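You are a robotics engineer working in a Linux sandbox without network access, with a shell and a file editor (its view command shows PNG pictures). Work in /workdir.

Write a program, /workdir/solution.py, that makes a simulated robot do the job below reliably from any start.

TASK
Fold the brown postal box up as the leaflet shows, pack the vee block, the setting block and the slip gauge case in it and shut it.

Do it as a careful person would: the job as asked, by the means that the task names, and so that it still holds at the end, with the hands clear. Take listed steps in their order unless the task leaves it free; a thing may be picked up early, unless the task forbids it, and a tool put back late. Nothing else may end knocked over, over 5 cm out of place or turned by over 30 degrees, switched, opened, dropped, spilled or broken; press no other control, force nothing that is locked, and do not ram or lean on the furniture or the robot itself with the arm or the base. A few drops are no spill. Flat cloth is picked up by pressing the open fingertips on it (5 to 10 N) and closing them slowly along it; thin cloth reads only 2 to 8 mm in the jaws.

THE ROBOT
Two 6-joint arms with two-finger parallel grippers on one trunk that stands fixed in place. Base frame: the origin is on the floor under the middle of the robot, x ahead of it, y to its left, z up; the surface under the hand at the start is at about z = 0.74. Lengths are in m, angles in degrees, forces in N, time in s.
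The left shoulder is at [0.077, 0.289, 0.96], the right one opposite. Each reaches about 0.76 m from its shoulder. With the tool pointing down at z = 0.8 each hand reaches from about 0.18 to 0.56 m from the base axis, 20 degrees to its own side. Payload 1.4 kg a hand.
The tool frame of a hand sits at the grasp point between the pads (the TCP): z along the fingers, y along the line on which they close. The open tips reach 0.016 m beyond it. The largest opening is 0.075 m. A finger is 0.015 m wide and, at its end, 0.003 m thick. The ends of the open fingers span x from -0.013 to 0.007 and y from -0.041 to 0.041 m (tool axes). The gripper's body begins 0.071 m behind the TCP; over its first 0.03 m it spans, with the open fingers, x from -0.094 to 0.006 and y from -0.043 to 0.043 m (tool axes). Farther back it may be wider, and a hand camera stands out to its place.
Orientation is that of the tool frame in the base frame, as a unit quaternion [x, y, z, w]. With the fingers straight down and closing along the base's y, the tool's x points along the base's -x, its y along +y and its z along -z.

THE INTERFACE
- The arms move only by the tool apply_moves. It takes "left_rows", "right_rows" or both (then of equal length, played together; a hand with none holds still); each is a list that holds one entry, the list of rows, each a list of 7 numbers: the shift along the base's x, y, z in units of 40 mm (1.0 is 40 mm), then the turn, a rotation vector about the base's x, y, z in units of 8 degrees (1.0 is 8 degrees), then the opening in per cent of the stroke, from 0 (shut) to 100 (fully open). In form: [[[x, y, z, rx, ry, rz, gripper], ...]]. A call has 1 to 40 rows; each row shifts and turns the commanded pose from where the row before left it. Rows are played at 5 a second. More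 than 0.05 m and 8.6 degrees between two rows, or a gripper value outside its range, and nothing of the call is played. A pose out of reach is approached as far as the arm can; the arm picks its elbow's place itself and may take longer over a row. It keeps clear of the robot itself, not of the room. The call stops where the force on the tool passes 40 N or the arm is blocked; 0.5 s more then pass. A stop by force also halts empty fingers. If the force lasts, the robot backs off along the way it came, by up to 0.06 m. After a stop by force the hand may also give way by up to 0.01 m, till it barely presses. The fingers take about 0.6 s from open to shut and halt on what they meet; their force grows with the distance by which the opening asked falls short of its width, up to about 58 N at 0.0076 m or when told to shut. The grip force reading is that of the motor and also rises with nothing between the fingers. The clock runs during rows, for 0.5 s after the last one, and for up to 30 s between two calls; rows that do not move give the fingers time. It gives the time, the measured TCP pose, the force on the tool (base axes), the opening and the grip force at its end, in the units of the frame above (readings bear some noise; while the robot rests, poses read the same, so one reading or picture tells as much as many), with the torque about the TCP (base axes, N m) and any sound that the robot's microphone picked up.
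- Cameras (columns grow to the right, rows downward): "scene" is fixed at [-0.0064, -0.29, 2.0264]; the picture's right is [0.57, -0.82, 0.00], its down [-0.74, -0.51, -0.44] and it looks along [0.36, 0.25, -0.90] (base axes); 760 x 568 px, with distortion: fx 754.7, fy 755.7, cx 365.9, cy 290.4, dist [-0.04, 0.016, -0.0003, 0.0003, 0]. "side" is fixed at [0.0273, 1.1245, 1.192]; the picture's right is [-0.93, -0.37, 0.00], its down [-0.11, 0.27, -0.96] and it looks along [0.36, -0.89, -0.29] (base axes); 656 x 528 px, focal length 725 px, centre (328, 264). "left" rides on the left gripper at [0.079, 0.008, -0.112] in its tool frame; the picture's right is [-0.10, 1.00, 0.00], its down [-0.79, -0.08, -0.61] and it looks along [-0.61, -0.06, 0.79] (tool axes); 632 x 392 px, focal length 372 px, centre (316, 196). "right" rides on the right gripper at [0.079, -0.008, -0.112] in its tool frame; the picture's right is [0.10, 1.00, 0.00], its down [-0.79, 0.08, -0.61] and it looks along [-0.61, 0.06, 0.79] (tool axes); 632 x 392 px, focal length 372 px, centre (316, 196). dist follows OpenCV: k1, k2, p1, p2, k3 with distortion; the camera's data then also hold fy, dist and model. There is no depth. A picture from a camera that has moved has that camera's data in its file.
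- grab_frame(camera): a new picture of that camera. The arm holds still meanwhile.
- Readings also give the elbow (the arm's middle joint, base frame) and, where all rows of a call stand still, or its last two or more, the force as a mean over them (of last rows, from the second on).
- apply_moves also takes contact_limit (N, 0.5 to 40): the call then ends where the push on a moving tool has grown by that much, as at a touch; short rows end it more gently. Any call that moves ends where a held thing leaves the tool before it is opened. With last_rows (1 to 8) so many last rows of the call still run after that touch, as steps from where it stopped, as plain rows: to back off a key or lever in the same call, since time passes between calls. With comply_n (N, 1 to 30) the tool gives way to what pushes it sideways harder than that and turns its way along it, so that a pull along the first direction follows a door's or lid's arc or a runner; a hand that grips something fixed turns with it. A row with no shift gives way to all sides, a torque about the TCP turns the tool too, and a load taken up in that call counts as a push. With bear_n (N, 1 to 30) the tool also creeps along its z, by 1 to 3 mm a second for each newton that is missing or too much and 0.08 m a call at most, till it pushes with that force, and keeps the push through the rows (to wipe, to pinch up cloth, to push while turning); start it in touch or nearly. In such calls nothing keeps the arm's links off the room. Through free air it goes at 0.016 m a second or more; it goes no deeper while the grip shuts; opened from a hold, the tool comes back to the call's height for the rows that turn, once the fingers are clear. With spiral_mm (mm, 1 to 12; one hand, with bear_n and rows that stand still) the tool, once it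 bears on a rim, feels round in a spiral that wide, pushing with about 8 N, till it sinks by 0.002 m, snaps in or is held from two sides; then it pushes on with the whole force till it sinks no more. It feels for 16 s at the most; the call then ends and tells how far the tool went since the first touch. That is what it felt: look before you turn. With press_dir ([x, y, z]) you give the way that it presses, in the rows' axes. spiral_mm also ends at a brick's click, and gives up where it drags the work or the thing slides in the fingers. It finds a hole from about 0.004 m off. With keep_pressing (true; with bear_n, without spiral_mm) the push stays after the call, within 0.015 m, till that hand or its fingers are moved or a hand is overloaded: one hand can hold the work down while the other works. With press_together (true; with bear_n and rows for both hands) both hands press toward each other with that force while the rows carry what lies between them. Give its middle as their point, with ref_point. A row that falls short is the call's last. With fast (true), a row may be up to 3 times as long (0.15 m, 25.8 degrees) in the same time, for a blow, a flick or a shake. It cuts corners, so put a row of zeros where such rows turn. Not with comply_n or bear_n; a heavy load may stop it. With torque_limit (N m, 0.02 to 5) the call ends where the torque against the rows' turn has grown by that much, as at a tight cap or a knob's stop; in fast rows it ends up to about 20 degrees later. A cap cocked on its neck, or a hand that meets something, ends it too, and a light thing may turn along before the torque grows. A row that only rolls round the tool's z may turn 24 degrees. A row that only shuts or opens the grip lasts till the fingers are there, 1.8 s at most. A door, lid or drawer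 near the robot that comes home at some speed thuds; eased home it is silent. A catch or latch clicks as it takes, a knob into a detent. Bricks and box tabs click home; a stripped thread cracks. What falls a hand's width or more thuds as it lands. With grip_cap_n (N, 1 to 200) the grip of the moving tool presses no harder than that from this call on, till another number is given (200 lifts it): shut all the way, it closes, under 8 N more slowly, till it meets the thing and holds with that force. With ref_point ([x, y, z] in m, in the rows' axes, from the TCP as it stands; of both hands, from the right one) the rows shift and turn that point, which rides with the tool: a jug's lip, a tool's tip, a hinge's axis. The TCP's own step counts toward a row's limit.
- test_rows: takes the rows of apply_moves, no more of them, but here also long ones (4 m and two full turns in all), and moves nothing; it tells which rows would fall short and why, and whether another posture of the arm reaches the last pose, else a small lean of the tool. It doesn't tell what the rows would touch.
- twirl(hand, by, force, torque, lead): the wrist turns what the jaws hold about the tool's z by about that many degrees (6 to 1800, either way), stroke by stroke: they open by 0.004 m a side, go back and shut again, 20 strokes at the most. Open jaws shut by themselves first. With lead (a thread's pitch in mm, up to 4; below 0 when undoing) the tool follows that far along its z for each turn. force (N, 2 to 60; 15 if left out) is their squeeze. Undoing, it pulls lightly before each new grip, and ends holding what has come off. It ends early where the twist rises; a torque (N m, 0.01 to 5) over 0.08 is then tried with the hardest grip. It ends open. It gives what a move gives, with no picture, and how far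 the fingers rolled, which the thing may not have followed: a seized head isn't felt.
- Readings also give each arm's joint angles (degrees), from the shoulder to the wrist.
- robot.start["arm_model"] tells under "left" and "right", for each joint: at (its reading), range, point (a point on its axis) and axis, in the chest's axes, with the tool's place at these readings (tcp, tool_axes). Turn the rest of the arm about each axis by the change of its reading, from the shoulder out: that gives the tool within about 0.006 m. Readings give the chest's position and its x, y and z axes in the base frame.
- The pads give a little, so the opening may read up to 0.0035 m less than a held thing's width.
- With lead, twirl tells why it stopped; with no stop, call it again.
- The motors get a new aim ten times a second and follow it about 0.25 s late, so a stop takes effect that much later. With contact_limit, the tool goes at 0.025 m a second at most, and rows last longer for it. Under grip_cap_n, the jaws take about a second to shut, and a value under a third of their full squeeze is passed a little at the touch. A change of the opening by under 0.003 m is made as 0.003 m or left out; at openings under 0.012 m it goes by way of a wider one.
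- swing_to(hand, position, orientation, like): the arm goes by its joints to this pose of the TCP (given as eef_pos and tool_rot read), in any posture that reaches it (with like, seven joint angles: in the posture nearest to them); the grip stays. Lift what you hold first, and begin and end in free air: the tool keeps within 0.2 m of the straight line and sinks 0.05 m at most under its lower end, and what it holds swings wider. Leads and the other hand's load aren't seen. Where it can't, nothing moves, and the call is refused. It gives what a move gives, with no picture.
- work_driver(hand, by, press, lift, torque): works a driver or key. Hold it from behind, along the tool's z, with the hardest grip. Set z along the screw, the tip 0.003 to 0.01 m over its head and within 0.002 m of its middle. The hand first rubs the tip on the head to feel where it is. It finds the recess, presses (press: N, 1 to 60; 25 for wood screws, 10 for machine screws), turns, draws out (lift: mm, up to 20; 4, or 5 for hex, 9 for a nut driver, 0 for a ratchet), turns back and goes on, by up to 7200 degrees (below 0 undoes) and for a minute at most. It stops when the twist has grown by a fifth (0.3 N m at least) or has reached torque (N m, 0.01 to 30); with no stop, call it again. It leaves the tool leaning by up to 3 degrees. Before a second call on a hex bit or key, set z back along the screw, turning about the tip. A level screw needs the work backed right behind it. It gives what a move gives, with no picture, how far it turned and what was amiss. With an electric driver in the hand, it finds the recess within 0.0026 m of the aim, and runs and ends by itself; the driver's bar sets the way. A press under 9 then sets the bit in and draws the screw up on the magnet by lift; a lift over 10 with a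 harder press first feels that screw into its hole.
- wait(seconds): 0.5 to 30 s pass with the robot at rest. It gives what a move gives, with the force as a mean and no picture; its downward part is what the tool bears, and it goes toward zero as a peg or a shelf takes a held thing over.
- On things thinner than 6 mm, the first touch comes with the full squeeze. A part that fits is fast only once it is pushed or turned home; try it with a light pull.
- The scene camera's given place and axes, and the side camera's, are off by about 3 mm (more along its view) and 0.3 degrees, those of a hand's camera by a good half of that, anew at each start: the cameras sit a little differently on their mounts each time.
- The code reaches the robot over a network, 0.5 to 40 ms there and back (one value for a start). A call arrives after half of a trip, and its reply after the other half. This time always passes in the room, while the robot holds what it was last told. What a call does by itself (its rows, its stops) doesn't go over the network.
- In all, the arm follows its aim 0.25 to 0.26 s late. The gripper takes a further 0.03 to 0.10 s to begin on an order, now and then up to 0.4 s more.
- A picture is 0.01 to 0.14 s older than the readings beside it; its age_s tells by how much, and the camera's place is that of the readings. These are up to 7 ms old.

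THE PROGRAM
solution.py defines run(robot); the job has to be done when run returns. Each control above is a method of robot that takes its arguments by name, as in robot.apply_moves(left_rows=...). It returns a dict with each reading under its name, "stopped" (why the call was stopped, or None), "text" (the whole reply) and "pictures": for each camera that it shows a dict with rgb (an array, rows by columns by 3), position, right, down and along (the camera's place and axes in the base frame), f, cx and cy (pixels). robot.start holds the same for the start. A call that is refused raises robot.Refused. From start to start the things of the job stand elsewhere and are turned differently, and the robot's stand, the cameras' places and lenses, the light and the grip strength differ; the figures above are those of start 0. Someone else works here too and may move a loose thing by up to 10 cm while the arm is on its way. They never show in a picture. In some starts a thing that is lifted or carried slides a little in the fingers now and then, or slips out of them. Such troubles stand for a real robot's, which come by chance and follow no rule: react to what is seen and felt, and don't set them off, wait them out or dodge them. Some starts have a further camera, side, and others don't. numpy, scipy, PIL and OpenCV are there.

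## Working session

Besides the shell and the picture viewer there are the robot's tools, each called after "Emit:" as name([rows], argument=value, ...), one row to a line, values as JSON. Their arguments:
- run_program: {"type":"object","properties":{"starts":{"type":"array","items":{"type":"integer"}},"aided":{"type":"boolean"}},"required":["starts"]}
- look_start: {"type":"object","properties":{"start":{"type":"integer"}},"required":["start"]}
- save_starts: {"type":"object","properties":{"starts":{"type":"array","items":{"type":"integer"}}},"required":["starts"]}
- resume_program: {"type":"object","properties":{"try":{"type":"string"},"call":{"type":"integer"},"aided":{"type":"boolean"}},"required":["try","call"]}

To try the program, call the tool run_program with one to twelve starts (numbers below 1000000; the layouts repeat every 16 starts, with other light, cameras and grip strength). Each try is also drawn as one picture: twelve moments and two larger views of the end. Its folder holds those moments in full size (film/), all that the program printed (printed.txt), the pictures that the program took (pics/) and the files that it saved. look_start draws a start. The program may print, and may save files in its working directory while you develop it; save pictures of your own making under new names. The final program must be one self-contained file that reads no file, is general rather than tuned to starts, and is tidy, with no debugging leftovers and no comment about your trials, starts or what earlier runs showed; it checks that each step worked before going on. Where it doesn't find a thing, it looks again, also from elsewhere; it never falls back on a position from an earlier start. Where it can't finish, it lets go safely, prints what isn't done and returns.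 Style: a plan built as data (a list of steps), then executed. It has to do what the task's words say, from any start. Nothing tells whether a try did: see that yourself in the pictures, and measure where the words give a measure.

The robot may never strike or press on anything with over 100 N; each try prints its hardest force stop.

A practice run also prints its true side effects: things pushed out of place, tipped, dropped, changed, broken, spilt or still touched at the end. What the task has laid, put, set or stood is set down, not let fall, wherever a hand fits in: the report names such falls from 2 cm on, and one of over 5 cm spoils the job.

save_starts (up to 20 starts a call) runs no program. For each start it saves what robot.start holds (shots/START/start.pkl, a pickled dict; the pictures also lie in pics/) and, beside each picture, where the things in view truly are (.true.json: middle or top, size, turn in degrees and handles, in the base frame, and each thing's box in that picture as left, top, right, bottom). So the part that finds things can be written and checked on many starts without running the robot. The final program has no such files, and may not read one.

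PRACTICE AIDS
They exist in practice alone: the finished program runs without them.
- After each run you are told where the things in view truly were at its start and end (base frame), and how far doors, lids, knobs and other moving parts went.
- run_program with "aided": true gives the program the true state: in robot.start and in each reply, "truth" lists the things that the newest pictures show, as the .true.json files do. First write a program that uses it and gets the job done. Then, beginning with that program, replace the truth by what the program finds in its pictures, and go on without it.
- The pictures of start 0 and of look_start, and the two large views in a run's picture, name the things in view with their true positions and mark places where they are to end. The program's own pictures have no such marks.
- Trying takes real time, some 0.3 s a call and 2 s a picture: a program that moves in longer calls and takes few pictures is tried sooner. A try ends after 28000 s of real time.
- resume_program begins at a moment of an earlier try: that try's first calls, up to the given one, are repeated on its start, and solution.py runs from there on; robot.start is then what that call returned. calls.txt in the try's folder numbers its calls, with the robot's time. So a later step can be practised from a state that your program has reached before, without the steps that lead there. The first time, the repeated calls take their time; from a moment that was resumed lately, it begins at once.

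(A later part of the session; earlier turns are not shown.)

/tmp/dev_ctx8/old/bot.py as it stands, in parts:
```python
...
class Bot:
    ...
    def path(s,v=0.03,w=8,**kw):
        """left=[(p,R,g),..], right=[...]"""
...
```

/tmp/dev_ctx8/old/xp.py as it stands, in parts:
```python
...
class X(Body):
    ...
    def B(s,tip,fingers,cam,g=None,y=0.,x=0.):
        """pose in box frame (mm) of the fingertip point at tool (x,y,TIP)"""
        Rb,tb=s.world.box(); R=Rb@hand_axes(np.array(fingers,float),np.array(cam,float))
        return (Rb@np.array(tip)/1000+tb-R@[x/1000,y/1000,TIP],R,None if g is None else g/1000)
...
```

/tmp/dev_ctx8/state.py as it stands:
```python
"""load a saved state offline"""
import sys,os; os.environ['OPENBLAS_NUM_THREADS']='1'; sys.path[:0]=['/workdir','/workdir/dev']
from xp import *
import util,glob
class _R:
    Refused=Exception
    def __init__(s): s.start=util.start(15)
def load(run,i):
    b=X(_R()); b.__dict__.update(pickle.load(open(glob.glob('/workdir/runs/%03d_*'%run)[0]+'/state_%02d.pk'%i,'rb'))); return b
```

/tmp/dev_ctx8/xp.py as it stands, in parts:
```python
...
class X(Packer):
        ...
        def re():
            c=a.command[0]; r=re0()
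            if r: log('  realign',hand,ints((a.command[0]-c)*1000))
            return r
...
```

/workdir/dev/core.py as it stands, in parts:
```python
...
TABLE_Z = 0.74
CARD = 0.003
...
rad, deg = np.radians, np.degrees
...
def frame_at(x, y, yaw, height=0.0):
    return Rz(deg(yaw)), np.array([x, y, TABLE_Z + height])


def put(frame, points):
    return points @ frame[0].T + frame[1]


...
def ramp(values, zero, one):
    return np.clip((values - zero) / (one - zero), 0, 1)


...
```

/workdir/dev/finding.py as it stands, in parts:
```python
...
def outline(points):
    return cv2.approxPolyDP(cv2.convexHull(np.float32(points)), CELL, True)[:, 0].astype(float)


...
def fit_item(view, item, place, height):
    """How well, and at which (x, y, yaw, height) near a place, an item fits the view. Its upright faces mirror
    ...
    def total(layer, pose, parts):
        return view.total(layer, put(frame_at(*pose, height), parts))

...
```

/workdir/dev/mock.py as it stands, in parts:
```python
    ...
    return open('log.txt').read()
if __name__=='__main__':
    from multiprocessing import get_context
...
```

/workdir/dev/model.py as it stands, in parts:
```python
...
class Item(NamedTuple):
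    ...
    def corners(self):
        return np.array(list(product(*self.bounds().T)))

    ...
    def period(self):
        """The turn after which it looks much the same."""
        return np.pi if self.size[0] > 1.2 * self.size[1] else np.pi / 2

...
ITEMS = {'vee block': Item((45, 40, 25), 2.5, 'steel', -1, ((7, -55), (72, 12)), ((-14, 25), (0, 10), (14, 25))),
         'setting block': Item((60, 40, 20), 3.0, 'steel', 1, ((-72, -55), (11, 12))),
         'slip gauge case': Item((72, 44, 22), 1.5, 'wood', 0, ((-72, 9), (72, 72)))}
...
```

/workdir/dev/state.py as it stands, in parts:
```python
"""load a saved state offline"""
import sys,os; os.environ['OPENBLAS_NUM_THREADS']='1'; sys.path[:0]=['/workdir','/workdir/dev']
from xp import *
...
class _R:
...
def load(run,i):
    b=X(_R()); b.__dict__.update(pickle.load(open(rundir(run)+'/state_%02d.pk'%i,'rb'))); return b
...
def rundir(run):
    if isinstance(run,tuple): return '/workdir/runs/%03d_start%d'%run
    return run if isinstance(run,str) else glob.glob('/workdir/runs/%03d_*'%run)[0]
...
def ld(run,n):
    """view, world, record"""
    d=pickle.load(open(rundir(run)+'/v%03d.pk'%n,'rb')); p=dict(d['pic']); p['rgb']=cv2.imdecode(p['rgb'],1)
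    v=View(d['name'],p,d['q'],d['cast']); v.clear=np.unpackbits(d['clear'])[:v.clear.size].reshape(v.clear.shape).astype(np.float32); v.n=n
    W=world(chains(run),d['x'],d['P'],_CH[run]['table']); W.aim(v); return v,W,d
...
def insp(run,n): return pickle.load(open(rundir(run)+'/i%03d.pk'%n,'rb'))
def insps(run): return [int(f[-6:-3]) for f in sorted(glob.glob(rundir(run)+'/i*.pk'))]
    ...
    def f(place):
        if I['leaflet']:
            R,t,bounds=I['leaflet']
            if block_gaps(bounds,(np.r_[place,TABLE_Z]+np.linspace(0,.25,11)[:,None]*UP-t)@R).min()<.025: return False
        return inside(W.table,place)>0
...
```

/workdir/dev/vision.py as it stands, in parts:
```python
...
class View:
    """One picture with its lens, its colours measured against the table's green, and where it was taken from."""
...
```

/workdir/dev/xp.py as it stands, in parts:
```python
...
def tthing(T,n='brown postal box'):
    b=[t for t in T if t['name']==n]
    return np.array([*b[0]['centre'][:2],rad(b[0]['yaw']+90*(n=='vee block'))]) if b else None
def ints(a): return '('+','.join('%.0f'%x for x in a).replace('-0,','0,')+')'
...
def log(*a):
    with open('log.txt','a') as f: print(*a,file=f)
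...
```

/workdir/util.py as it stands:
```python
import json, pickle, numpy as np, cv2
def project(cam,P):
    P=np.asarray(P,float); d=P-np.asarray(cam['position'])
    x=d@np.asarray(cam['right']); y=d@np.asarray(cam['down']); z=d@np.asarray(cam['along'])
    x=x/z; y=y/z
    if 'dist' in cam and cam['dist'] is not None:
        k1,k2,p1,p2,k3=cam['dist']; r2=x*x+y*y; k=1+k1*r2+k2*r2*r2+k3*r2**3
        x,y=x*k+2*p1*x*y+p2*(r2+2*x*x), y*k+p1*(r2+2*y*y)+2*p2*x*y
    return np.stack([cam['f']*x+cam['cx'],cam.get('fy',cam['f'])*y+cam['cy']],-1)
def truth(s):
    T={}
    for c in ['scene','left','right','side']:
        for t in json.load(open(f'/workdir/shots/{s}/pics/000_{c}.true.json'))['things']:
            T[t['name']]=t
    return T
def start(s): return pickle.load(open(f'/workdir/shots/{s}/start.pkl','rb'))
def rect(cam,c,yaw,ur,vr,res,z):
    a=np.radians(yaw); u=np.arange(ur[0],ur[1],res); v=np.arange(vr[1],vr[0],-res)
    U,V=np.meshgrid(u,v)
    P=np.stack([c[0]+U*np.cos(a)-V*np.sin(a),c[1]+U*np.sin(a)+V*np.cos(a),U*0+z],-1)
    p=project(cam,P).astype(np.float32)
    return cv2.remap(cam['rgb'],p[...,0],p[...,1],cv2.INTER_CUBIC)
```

View /workdir/v/a.png

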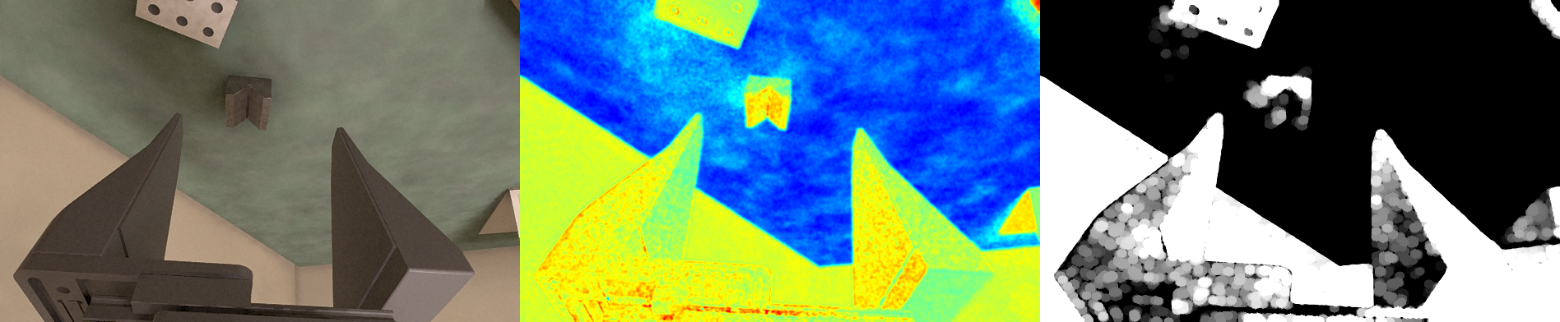

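```bash
cd /workdir && cat > dev/evcol.py <<'E'
"""collect item views -> /tmp/itemviews.pk and colour samples"""
import sys; sys.path.insert(0,'/workdir/dev')
from state import *
cv2.setNumThreads(1)
def mask(v,P,grow=0):
    m=np.zeros(v.warm.shape,np.uint8); cv2.fillConvexPoly(m,np.int32(v.outline(P)),1,shift=4)
    return (cv2.erode(m,np.ones((grow,grow))) if grow else m)>0
def one(a):
    run,n=a; v,W,d=ld(run,n); o=[]; rng=np.random.default_rng(n)
    for k in ITEMS:
        T=tthing(d['truth'],k)
        if T is None or [t for t in d['truth'] if t['name']==k][0]['centre'][2]>.758: continue
        h=CARD*(math.dist(T[:2],W.x[:2])<.07); F=frame_at(*T,h); P=put(F,ITEMS[k].corners())
        if not ((P-v.t)@v.R[:,2]>.05).all() or v.total(v.clear,[P])<.8*(cv2.contourArea(v.outline(P))/256+1) or math.dist(v.t[:2],T[:2])>max(.3,1.3*(v.t[2]-TABLE_Z)): continue
        top=mask(v,put(F,ITEMS[k].corners()[1::2]*[.6,.6,1])); ring=mask(v,put(F,ITEMS[k].corners()*[1.9,1.9,1]))&(v.clear>0)
        for j in ITEMS:
            if tthing(d['truth'],j) is not None and math.dist(tthing(d['truth'],j)[:2],T[:2])<.15: ring&=~mask(v,put(frame_at(*tthing(d['truth'],j),h),ITEMS[j].corners()*[1.35,1.35,1.2]))
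        def pick(m): A=np.c_[v.warm[m],v.yellow[m]]; return A[rng.integers(len(A),size=60)] if len(A) else np.zeros((0,2))
        o.append((run,n,k,T,h,math.dist(v.t,F[1]),pick(top),pick(ring)))
    return o
if __name__=='__main__':
    from multiprocessing import get_context
    def views(r):
        skip={k for n in insps(r) for k in insp(r,n)['views']}
        return [n for n in (int(f[-6:-3]) for f in sorted(glob.glob(rundir(r)+'/v*.pk'))) if n not in skip and n>=12]
    runs=[tuple(map(int,re.findall(r'\d+',f))) for f in sorted(glob.glob('/workdir/runs/*/log.txt'))]; runs=list({r[1]:r for r in runs if r[0] in (143,148,159,160,163,170)}.values()); print(len(runs))
    with get_context('fork').Pool(2) as p: R=sum(p.map(one,[(r,n) for r in runs for n in views(r)],8),[])
    pickle.dump(R,open('/tmp/itemviews.pk','wb')); print(len(R))
E
python3 dev/evcol.py && python3 - <<'E'
import pickle,numpy as np,cv2
R=pickle.load(open('/tmp/itemviews.pk','rb')); ims=[]
for cam in (0,1):
  for box in (0,1):
    S=[r for r in R if (r[5]>1)==cam and bool(r[4])==box]; im=np.zeros((400,380,3),np.float32)
    for c,A in enumerate(([r[6] for r in S if 'block' in r[2]],[r[7] for r in S if 'block' in r[2]],[r[6] for r in S if 'case' in r[2]])):
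        A=np.vstack(A); H=np.histogram2d(-A[:,1],A[:,0],(100,95),((-.6,.4),(-.15,.8)))[0]; im[...,c]=cv2.resize(np.log1p(H/len(A)*8000)/4,(380,400),interpolation=0)
    im=np.uint8(255*np.clip(im,0,1)); im[...,1]=np.maximum(im[...,1],im[...,0]//3)
    for w in np.arange(-.1,.8,.1): x=int((w+.15)*400); im[::4,x]=130; cv2.putText(im,'%.1f'%w,(x-10,396),0,.33,(255,255,255))
    for y in np.arange(-.3,.6,.1): j=int((.6-y)*400); im[j,::4]=130; cv2.putText(im,'%.1f'%y,(0,j),0,.33,(255,255,255))
    cv2.putText(im,['hand','scene'][cam]+[' table',' box'][box],(40,14),0,.5,(255,255,255)); ims.append(im)
cv2.imwrite('v/a.png',np.hstack(ims))
E
```

```text
34
2218
```

View /workdir/v/a.png

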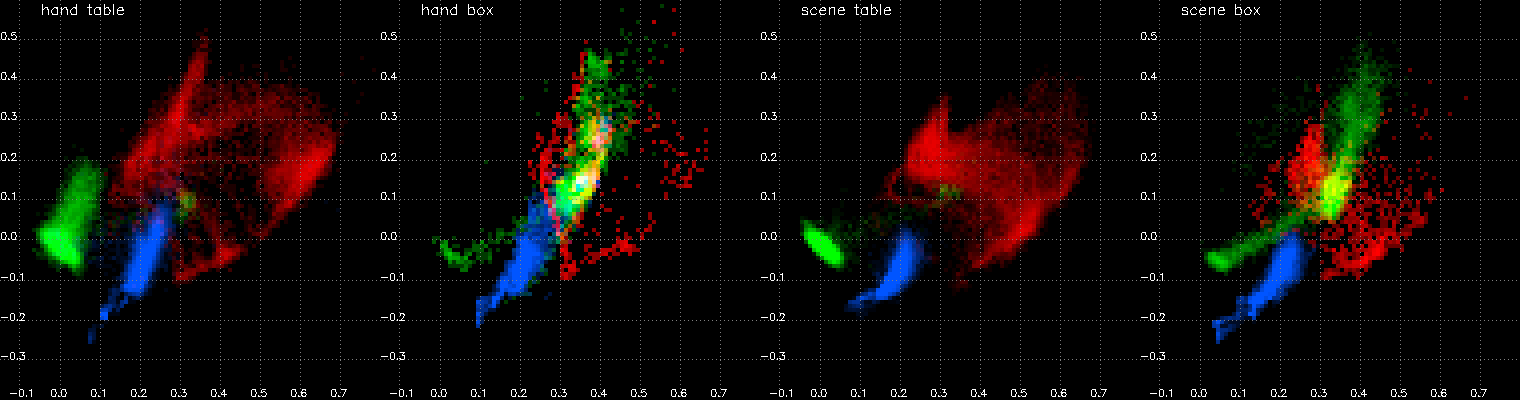

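```bash
cd /workdir && cat > dev/evsteel.py <<'E'
import sys,json; sys.path.insert(0,'/workdir/dev')
from state import *
from PIL import Image
cv2.setNumThreads(1)
def recentre(v):
    near=(np.abs(v.warm-.02)<.1)&(np.abs(v.yellow-.03)<.13)&(v.light>np.log(30))
    return np.array([np.median(v.warm[near]),np.median(v.yellow[near])]) if near.sum()>3000 else np.zeros(2)
def old(w,y): return ramp(w,.08,.12)*ramp(w,.31,.27)
def new(w,y): return ramp(w-.25*np.maximum(y,0),.08,.12)*ramp(w-.035*ramp(y,.08,.02),.31,.27)
def fits(v,k,T,h):
    c=recentre(v); o=[]
    for f,s in ((old,0),(new,0),(new,1)):
        v.colours['steel']=f(v.warm-s*c[0],v.yellow-s*c[1]); sc,p=fit_item(v,ITEMS[k],T[:2]+[.003,-.003],h); per=ITEMS[k].period()
        o.append((sc*100,1000*math.dist(p[:2],T[:2]),abs(deg((p[2]-T[2]+per/2)%per-per/2))))
    return o,c
def one(r):
    v,W,d=ld(r[0],r[1]); return (*fits(v,r[2],r[3],r[4]),v.cast)
if __name__=='__main__':
    f='/workdir/runs/176_start166/pics/639_right.png'; p=json.load(open(f[:-4]+'.json')); p['rgb']=np.array(Image.open(f).convert('RGB')); o,c=fits(View('right',p),'vee block',np.array([.621,-.125,rad(17)]),0); print('166',*map(ints,o),ints(c*1000))
    from multiprocessing import get_context
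    R=[r for i,r in enumerate(pickle.load(open('/tmp/itemviews.pk','rb'))) if 'block' in r[2] and (r[5]<.3 or i%2==0)]
    with get_context('fork').Pool(2) as p: O=p.map(one,R,8)
    A=np.array([o[0] for o in O]); C=np.array([o[1] for o in O]); K=np.array([o[2] for o in O]); print('cast warm',ints(np.percentile(K[:,0]*1000,[0,10,50,90,100])),'shift',ints(np.percentile(C[:,0]*1000,[0,10,50,90,99,100])))
    key=np.array([('scene' if r[5]>1 else 'far' if r[5]>.3 else 'near')+' box'*bool(r[4]) for r in R])
    for k in sorted(set(key)): B=A[key==k]; print(k,len(B),'score<68',(B[...,0]<68).sum(0),'<85',(B[...,0]<85).sum(0),'pos>9',(B[...,1]>9).sum(0),'yaw>8',(B[...,2]>8).sum(0))
E
timeout 570 python3 dev/evsteel.py
```

```text
166 (57,6,34) (79,9,3) (91,12,1) (25,-17)
cast warm (-239,-172,-128,-83,-6) shift (-6,0,1,3,22,24)
far 83 score<68 [1 1 1] <85 [10 10 10] pos>9 [1 1 1] yaw>8 [0 0 1]
far box 35 score<68 [5 3 3] <85 [8 8 8] pos>9 [4 4 4] yaw>8 [2 2 2]
near 170 score<68 [0 0 0] <85 [2 1 1] pos>9 [10  9  9] yaw>8 [7 7 7]
near box 25 score<68 [6 5 6] <85 [14 13 13] pos>9 [7 7 7] yaw>8 [4 5 5]
scene 340 score<68 [8 8 8] <85 [8 8 8] pos>9 [5 5 7] yaw>8 [1 1 3]
scene box 162 score<68 [6 3 3] <85 [14 14 14] pos>9 [6 7 7] yaw>8 [0 0 0]
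```

```bash
cd /workdir && ls dev && wc -l dev/*.py solution.py && grep -n "steel" dev/*.py | head -30
```

```text
__pycache__
brief.py
build.py
cal15.pk
camposes.py
core.py
dragx.py
ed.py
ev.py
ev2.py
ev3.py
evcal.py
evcol.py
evitems.py
evshow.py
evsteel.py
evtip.py
feas.py
film.py
finding.py
fuzz.py
ident.py
ident2.py
job.py
lids.py
log.sh
maps.py
mock.py
model.py
mont.py
motion.py
moves.py
old
reinspect.py
replay.py
shape.py
showfound.py
showitems.py
showpacked.py
shuts.py
sides.py
sides2.py
sim2d.py
sol.sh
state.py
tab.py
tipx.py
top.py
vision.py
vs.py
xp.py
    14 dev/brief.py
     9 dev/build.py
    28 dev/camposes.py
   186 dev/core.py
    32 dev/dragx.py
     4 dev/ed.py
    38 dev/ev.py
    31 dev/ev2.py
    15 dev/ev3.py
    28 dev/evcal.py
    28 dev/evcol.py
    30 dev/evitems.py
    10 dev/evshow.py
    25 dev/evsteel.py
    24 dev/evtip.py
    14 dev/feas.py
     8 dev/film.py
   213 dev/finding.py
    27 dev/fuzz.py
    49 dev/ident.py
    40 dev/ident2.py
   574 dev/job.py
    14 dev/lids.py
    14 dev/maps.py
    52 dev/mock.py
   179 dev/model.py
    18 dev/mont.py
   397 dev/motion.py
   413 dev/moves.py
    24 dev/reinspect.py
    10 dev/replay.py
    63 dev/shape.py
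    12 dev/showfound.py
    13 dev/showitems.py
    15 dev/showpacked.py
    12 dev/shuts.py
    11 dev/sides.py
    12 dev/sides2.py
    43 dev/sim2d.py
    47 dev/state.py
    15 dev/tab.py
    32 dev/tipx.py
    11 dev/top.py
   311 dev/vision.py
     8 dev/vs.py
   130 dev/xp.py
  2334 solution.py
  5617 total
dev/evsteel.py:13:        v.colours['steel']=f(v.warm-s*c[0],v.yellow-s*c[1]); sc,p=fit_item(v,ITEMS[k],T[:2]+[.003,-.003],h); per=ITEMS[k].period()
dev/model.py:79:ITEMS = {'vee block': Item((45, 40, 25), 2.5, 'steel', -1, ((7, -55), (72, 12)), ((-14, 25), (0, 10), (14, 25))),
dev/model.py:80:         'setting block': Item((60, 40, 20), 3.0, 'steel', 1, ((-72, -55), (11, 12))),
dev/showpacked.py:13:        mk=np.uint8(255*np.dstack([ramp(v.yellow,.15,.35),v.colours['steel'],ramp(v.warm,.35,.7)]))
dev/vision.py:26:        self.colours = {'steel': ramp(self.warm, 0.08, 0.12) * ramp(self.warm, 0.31, 0.27),
```

```bash
cd /workdir && cat dev/vision.py
```

```text
from model import *


class View:
    """One picture with its lens, its colours measured against the table's green, and where it was taken from."""

    def __init__(self, name, picture, q=None, cast=None):
        self.name, self.q = name, q
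        self.rgb = picture['rgb']
        self.R = orthonormal(np.array([picture['right'], picture['down'], picture['along']]).T)
        self.t = np.array(picture['position'], float)
        self.given = (self.R, self.t)
        self.f = np.array([picture['f'], picture.get('fy', picture['f'])])
        self.c = np.array([picture['cx'], picture['cy']])
        self.dist = np.array(picture['dist'], float) if picture.get('dist') is not None else np.zeros(5)
        self.size = np.array(self.rgb.shape[1::-1])
        sharp = cv2.GaussianBlur(self.rgb.astype(np.float32), (0, 0), 0.7) + 4
        soft = cv2.GaussianBlur(self.rgb.astype(np.float32), (0, 0), 1.1) + 4
        self.red = sharp[..., 0]
        self.light = np.log(sharp.mean(-1))
        warm, yellow = np.log(soft[..., 0] / soft[..., 1]), np.log(soft[..., 1] / soft[..., 2])
        self.cast = self.table_colour(warm, yellow, soft[..., 1] > 35, cast)
        self.warm, self.yellow = warm - self.cast[0], yellow - self.cast[1]
        self.card = ramp(self.warm, 0.22, 0.3) * ramp(self.warm, 0.58, 0.52) * ramp(self.yellow, -0.02, 0.04)
        self.table = ramp(self.warm, 0.13, 0.07) * ramp(self.yellow, -0.14, -0.09)
        self.colours = {'steel': ramp(self.warm, 0.08, 0.12) * ramp(self.warm, 0.31, 0.27),
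                        'wood': ramp(self.warm, 0.27, 0.31) * ramp(self.warm - 0.75 * self.yellow, 0.325, 0.37)}
        self.clear = np.ones(self.warm.shape, np.float32)

    @staticmethod
    def table_colour(warm, yellow, lit, earlier):
        green = lit & (yellow - 1.6 * warm > 0.3) & (warm < 0.02)
        if earlier is not None and green.sum() < 3000:
            return earlier
        if green.sum() < 200:
            return np.array([-0.15, 0.2])
        return np.array([np.median(warm[green]), np.median(yellow[green])])

    def project(self, points):
        d = (np.asarray(points) - self.t) @ self.R
        depth = np.maximum(d[..., 2], 1e-3)
        x, y = d[..., 0] / depth, d[..., 1] / depth
        k1, k2, p1, p2, k3 = self.dist
        r2 = np.minimum(x * x + y * y, 1.5)
        k = 1 + r2 * (k1 + r2 * (k2 + r2 * k3))
        return np.stack([x * k + 2 * p1 * x * y + p2 * (r2 + 2 * x * x),
                         y * k + p1 * (r2 + 2 * y * y) + 2 * p2 * x * y], -1) * self.f + self.c

    def rays(self, pixels):
        lens = np.array([[self.f[0], 0, self.c[0]], [0, self.f[1], self.c[1]], [0, 0, 1]])
        xy = cv2.undistortPoints(np.array(pixels, float).reshape(-1, 1, 2), lens, self.dist)[:, 0]
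        return np.c_[xy, np.ones(len(xy))] @ self.R.T

    def beyond(self, points, height=0.0):
        """The places on the table that are seen in line with these points."""
        rays = points - self.t
        return (self.t + rays * (TABLE_Z + height - self.t[2]) / np.minimum(rays[:, 2:], -0.002))[:, :2]

    def on_table(self, pixels, height=0.0):
        return self.beyond(self.t + self.rays(pixels), height)

    def outline(self, corners):
        """The outline of a convex solid, in sixteenths of a pixel."""
        return cv2.convexHull(np.int32(np.clip(self.project(corners), -2000, 2000) * 16))

    def hide(self, corners):
        """Take what lies behind a convex solid as unseen."""
        ahead = corners[(corners - self.t) @ self.R[:, 2] > 0.04]
        if len(ahead):
            cv2.fillConvexPoly(self.clear, self.outline(ahead), 0, shift=4)

    def total(self, layer, solids):
        """The sum of a layer over the pixels that these convex solids cover."""
        outlines = [self.outline(corners) for corners in solids]
        low, high = (np.clip(end(np.vstack(outlines)[:, 0], 0) // 16 + more, 0, self.size) for end, more in ((np.min, 0), (np.max, 2)))
        cover = np.zeros((high - low)[::-1] + 1, np.uint8)
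        for outline in outlines:
            cv2.fillConvexPoly(cover, np.int32(outline - 16 * low), 1, shift=4)
        return float((layer[low[1]:high[1], low[0]:high[0]] * cover[:-1, :-1]).sum())

    def holds(self, pixels, margin=2):
        return ((pixels >= margin) & (pixels <= self.size - 1 - margin)).all(-1)

    @staticmethod
    def sample(image, pixels):
        return map_coordinates(image, [pixels[..., 1], pixels[..., 0]], order=1, mode='nearest')


# The outline of a finger as its camera sees it, in mm: tool x, distance out from its pad, tool z.
FINGER = np.array([[5.5, 22.6, -48.5], [5.5, 19.7, -41.5], [5.5, 16, -32.5], [5.5, 11.7, -22.5], [5.5, 6.9, -9.5],
                   [5.5, 5.1, 1.5], [5.5, 2.7, 14.5], [5.5, 0, 14.5], [-5.3, 0, 14.5], [-10.7, 0, 8.5],
                   [-17.8, 0, 0.5], [-25.5, 0, -11.5], [-33.6, 0, -23.5]]) / 1000

SLACK = rad([0.1, 0.1, 0.12, 0.25, 0.25, 0.4])
PLAY = np.repeat([0.0004, 0.0015], 3)


class World:
    """What is known of the arms' errors, the cameras' errors and the box, with its uncertainty."""

    def __init__(self, chains):
        self.chains, self.table = chains, None
        spreads = {'box': [1.0, 1.0, 3.0], 'creases': rad([0.3] * len(CREASES)), 'scene': [0.004, 0.004, 0.008, *rad([0.35] * 3)]}
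        spreads.update({camera + ' play': PLAY for camera in CAMERAS})
        for hand in HANDS:
            spreads[hand] = [0.0012, 0.0012, 0.002, *rad([0.15] * 3)]
            spreads[hand + ' joints'] = rad([0.5, 0.7, 0.5, 3.5, 2.5, 3.0])
            spreads[hand + ' slack'] = spreads[hand + ' lookout'] = SLACK
            spreads[hand + ' foot'] = [0.002, 0.002, 0.003, 0.01, 0.012, 0.004]
        ends = np.cumsum([len(s) for s in spreads.values()])
        self.at = {name: slice(end - len(s), end) for (name, s), end in zip(spreads.items(), ends)}
        self.x = np.zeros(ends[-1])
        self.P = np.diag(np.concatenate(list(spreads.values())) ** 2)

    def reset(self, index, value, spread):
        self.x[index] = value
        self.P[index, :] = 0
        self.P[:, index] = 0
        self.P[index, index] = np.diag(np.square(spread)) if isinstance(index, slice) else spread ** 2

    def doubt(self, state, shift, bend):
        """Take the box's (x, y, yaw, creases) as known only this well; panels that lie flat or are locked are known better."""
        state = settled(state)
        bend = np.where((np.abs(state[3:]) < rad(4)) | (state[3:] == rad(90)), 0.3, bend)
        self.reset(slice(0, len(state)), state, np.r_[shift, shift, 7 * shift, rad(bend)])

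    def slacken(self, hand, waiting):
        """An arm sags differently in each new posture, but at its lookout as it did there before."""
        slack, usual = self.at[hand + ' slack'], self.at[hand + ' lookout']
        self.reset(slack, 0, SLACK)
        if waiting:
            self.x[slack], self.P[slack] = self.x[usual], self.P[usual]
            self.P[:, slack] = self.P[:, usual]
            self.P[slack, slack] += np.diag(0.1 * SLACK) ** 2

    def angles(self):
        return dict(zip(CREASES, deg(self.x[self.at['creases']])))

    def box(self, x=None):
        u, v, yaw = (self.x if x is None else x)[self.at['box']]
        return Rz(deg(yaw)), np.array([u, v, TABLE_Z])

    def joint_error(self, hand, q, nudge=0):
        return self.chains[hand].skew(q, self.x[self.at[hand + ' joints']] + nudge) + self.x[self.at[hand + ' slack']]

    def foot(self, hand):
        """The turn and shift by which a whole arm stands off its place."""
        error, shoulder = self.x[self.at[hand + ' foot']], self.chains[hand].points[1]
        return spin(error[3:]), shoulder + error[:3] - spin(error[3:]) @ shoulder

    def arm(self, hand, q):
        """Where the tool and the joints truly are at these readings."""
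        p, R, points, axes = self.chains[hand].forward(q + self.joint_error(hand, q))
        turn, shift = self.foot(hand)
        return p @ turn.T + shift, turn @ R, points @ turn.T + shift, axes @ turn.T

    def aim(self, view):
        """Put the view's camera where it truly is; return how its shift and turn against the box follow the state."""
        R, t = view.given
        J = np.zeros((6, len(self.x)))
        mount = self.x[self.at[view.name]] + self.x[self.at[view.name + ' play']]
        if view.name in HANDS:
            p0, R0 = self.chains[view.name].forward(view.q)[:2]
            p1, R1, points, axes = self.arm(view.name, view.q)
            R, t = R1 @ R0.T @ R, p1 + R1 @ R0.T @ (t - p0)
            J[:, self.at[view.name + ' slack']] = np.vstack([np.cross(axes, t - points).T, axes.T])
            errors = np.array([self.joint_error(view.name, view.q, nudge) for nudge in 1e-5 * np.eye(7, 6)])
            J[:, self.at[view.name + ' joints']] = J[:, self.at[view.name + ' slack']] @ (errors[:6] - errors[6]).T / 1e-5
            J[:, self.at[view.name + ' foot']] = np.block([[np.eye(3), -cross_matrix(t - points[1])], [0 * R, np.eye(3)]])
        J[:, self.at[view.name]] = J[:, self.at[view.name + ' play']] = np.kron(np.eye(2), R)
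        view.R, view.t = R @ spin(mount[3:]), t + R @ mount[:3]
        i = self.at['box'].start
        J[0, i] = J[1, i + 1] = J[5, i + 2] = -1
        J[:3, i + 2] = -np.cross(UP, view.t - self.box()[1])
        return J

    def fit_mount(self, view):
        """Learn from the outline of the open fingers how a hand's camera sits."""
        p, R = self.chains[view.name].forward(view.q)[:2]
        parts = (np.arange(3)[:, None, None] + 0.5) / 3
        outlines = [((FINGER + [0, STROKE / 2, 0]) * [1, s, 1]) @ R.T + p for s in (-1, 1)]
        points = np.concatenate([(o[:-1] + np.diff(o, axis=0) * parts).reshape(-1, 3) for o in outlines])
        ways = np.concatenate([np.tile(unit(np.diff(o, axis=0)), (3, 1)) for o in outlines])

        def seen(mount, points):
            view.R, view.t = view.given[0] @ spin(mount[3:]), view.given[1] + view.given[0] @ mount[:3]
            return view.project(points)

        at = self.at[view.name]
        mount, prior = np.zeros(6), np.linalg.inv(self.P[at, at])
        layers = np.exp(view.light) / np.exp(view.light).mean(), 2 * view.warm
        for reach in (14, 10, 7, 5, 4, 3, 3):
            pixels = seen(mount, points)
            normal = unit(seen(mount, points + 0.001 * ways) - pixels)[:, ::-1] * [1, -1]
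            H = np.stack([((seen(mount + 1e-5 * e, points) - pixels) * normal).sum(1) / 1e-5 for e in np.eye(6)], 1)
            s = np.arange(-reach - 1, reach + 1.1, 0.5)
            line = np.stack([view.sample(layer, pixels[:, None] + s[:, None] * normal[:, None]) for layer in layers], -1)
            offset, strength = peaks(np.linalg.norm(line[:, 4:] - line[:, :-4], axis=-1)
                                     * (1 - 0.3 * (s[2:-2] / reach) ** 2), s[2:-2])
            step, information = robust_step(H[strength > 0.08], offset[strength > 0.08], 0.3 * reach, prior, -mount)
            mount = mount + step
        self.x[at], self.P[at, at] = mount, np.linalg.inv(information)

    def edges(self, view):
        """The box's edges that the view should show."""
        Rb, tb = self.box()
        angles = self.angles()
        placed = fold(angles)
        R = np.array([placed[n][0] for n in NAMES])[EDGE_PANEL]
        t = np.array([placed[n][1] for n in NAMES])[EDGE_PANEL]
        p = np.einsum('nij,nj->ni', R, EDGE_POINT) + t
        way = np.einsum('nij,nj->ni', R, EDGE_WAY)
        face = R[:, :, 2]
        out = np.cross(way, face)
        eye = Rb.T @ (view.t - tb)
        across = unit(np.cross(way, p - eye))
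        across *= np.sign((across * out).sum(1))[:, None]
        p = p + face * np.sign((face * across).sum(1))[:, None] * CARD / 2
        bent = np.array([1e3] + [abs(angles[n]) for n in CREASES])[EDGE_CREASE] > 30
        reach = np.linalg.norm(p - eye, axis=1)
        pixel = (reach / view.f[0])[:, None]
        front, _ = first_panel(placed, eye, p - eye - across * pixel)
        _, behind = first_panel(placed, eye, p - eye + across * pixel * 3)
        points = p @ Rb.T + tb
        pixels = view.project(points)
        keep = bent & ((1 - front) * reach < 0.006) & view.holds(pixels, 3) & ((points - view.t) @ view.R[:, 2] > 0.03)
        keep &= (np.abs((unit(p - eye) * way).sum(1)) < 0.95) & (view.sample(view.clear, pixels) > 0.5)
        tangent = unit(view.project(points + 0.001 * way @ Rb.T) - pixels)
        normal = np.c_[tangent[:, 1], -tangent[:, 0]]
        normal *= np.sign(((view.project(points + 0.001 * across @ Rb.T) - pixels) * normal).sum(1))[:, None]
        hinges = []
        for name in CREASES:
            R, t = placed[name]
            hinges.append((on_blank(PANELS[name][1]) @ R.T + t) @ Rb.T + tb)
        hinges = np.array(hinges)
        swing = np.cross(unit(hinges[:, 1] - hinges[:, 0]), points[keep, None] - hinges[:, 0])
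        swing *= CARRIES[EDGE_PANEL[keep]][..., None]
        return points[keep], pixels[keep], normal[keep], swing, behind[keep] < 0

    def compare(self, view, width):
        """For each edge in view: how it moves with the state, how far off it is found, how far it was sought, and whether it was found."""
        J = self.aim(view)
        points, pixels, normal, swing, free = self.edges(view)
        free &= inside(self.table, view.beyond(points)) > 0.01
        by_point = np.stack([((view.project(points + 1e-4 * e) - pixels) * normal).sum(1) / 1e-4 for e in np.eye(3)], 1)
        H = -np.c_[by_point, np.cross(points - view.t, by_point)] @ J
        H[:, self.at['creases']] = np.einsum('nki,ni->nk', swing, by_point)
        reach = np.clip(width * np.sqrt(((H @ self.P) * H).sum(1)), 3, 60)
        offset, found = edge_offsets(view, pixels, normal, reach, free)
        return H, offset, reach, found & (free | (reach < 12))

    def fit(self, views, tolerance=0.3):
        """Pull the model's edges onto the pictures', and learn from it if the two then agree."""
        for view in views:
            self.reset(self.at[view.name + ' play'], 0, PLAY)
        x0, prior = self.x.copy(), np.linalg.inv(self.P)
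        for width in (2.5, 2.5, 2, 1.5, 1.1, 0.75, 0.5, 0.3, 0.15, 0, 0):
            H, offset, reach, found = map(np.concatenate, zip(*[self.compare(view, width) for view in views]))
            step, information = robust_step(H[found], offset[found], 0.38 * reach[found], prior, x0 - self.x)
            self.x += step
        agreed = self.misfit(views) < tolerance
        self.x, P = (self.x, np.linalg.inv(information)) if agreed else (x0, self.P)
        self.P = (P + P.T) / 2
        for view in views:
            self.aim(view)
        return agreed

    def misfit(self, views):
        """The share of the box in the pictures that is not where the model has it."""
        panels, explained, card = slabs(self.x[self.at['box']], self.angles()), 500, 500
        for view in views:
            self.aim(view)
            pixels = np.stack(np.meshgrid(*[np.arange(2, end, 4) for end in view.size]), -1)
            top = np.uint8(inside(self.table, view.on_table(pixels)) > 0.015).reshape(pixels.shape[:2])
            evidence = (view.card - view.table) * view.clear * cv2.resize(top, view.card.shape[::-1])
            explained, card = explained + view.total(evidence, panels), card + evidence[evidence > 0].sum()
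        return 1 - explained / card


def edge_offsets(view, pixels, normal, reach, free):
    """Along each normal, where card gives way to the table (at free edges) or to card of another shade."""
    far = int(np.ceil(reach.max(initial=3))) + 4
    s = np.arange(-far, far + 0.1, 0.5)
    line = pixels[:, None] + s[:, None] * normal[:, None]
    card, table, red = (view.sample(image, line) for image in (view.card, view.table, view.red))

    def at(values, shift):
        return values[:, 8 + shift:len(s) - 8 + shift]
    drop = (at(red, -2) - at(red, 2)) / np.maximum(at(red, -4), at(red, 4))
    score = np.maximum(at(card, -5), at(card, -8)) * np.where(
        free[:, None], np.maximum(at(table, 4), at(table, 8)) * np.maximum(drop, -0.7 * drop), np.abs(drop))
    far_out = s[8:-8] / reach[:, None]
    offset, strength = peaks(score * (np.abs(far_out) <= 1) * view.holds(at(line, 0)) * (1 - 0.4 * far_out ** 2), s[8:-8])
    return offset, strength > 0.08


def peaks(score, s):
    """Where along s each row of scores is highest, and how high."""
    k = np.clip(score.argmax(1), 1, len(s) - 2)
    a, b, c = (score[np.arange(len(k)), k + d] for d in (-1, 0, 1))
    return s[k] + (s[1] - s[0]) * np.clip(0.5 * (a - c) / np.minimum(a - 2 * b + c, -1e-6), -1, 1), b


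def robust_step(H, offset, scale, prior, pull):
    """The change of state that explains most of the offsets, and the information that it rests on."""
    step = np.zeros(len(pull))
    for _ in range(5):
        weight = 1 / (1 + ((offset - H @ step) / scale) ** 2) ** 2 / scale ** 2
        information = prior + H.T @ (H * weight[:, None])
        step = np.linalg.solve(information, H.T @ (weight * offset) + prior @ pull)
    return step, information
```

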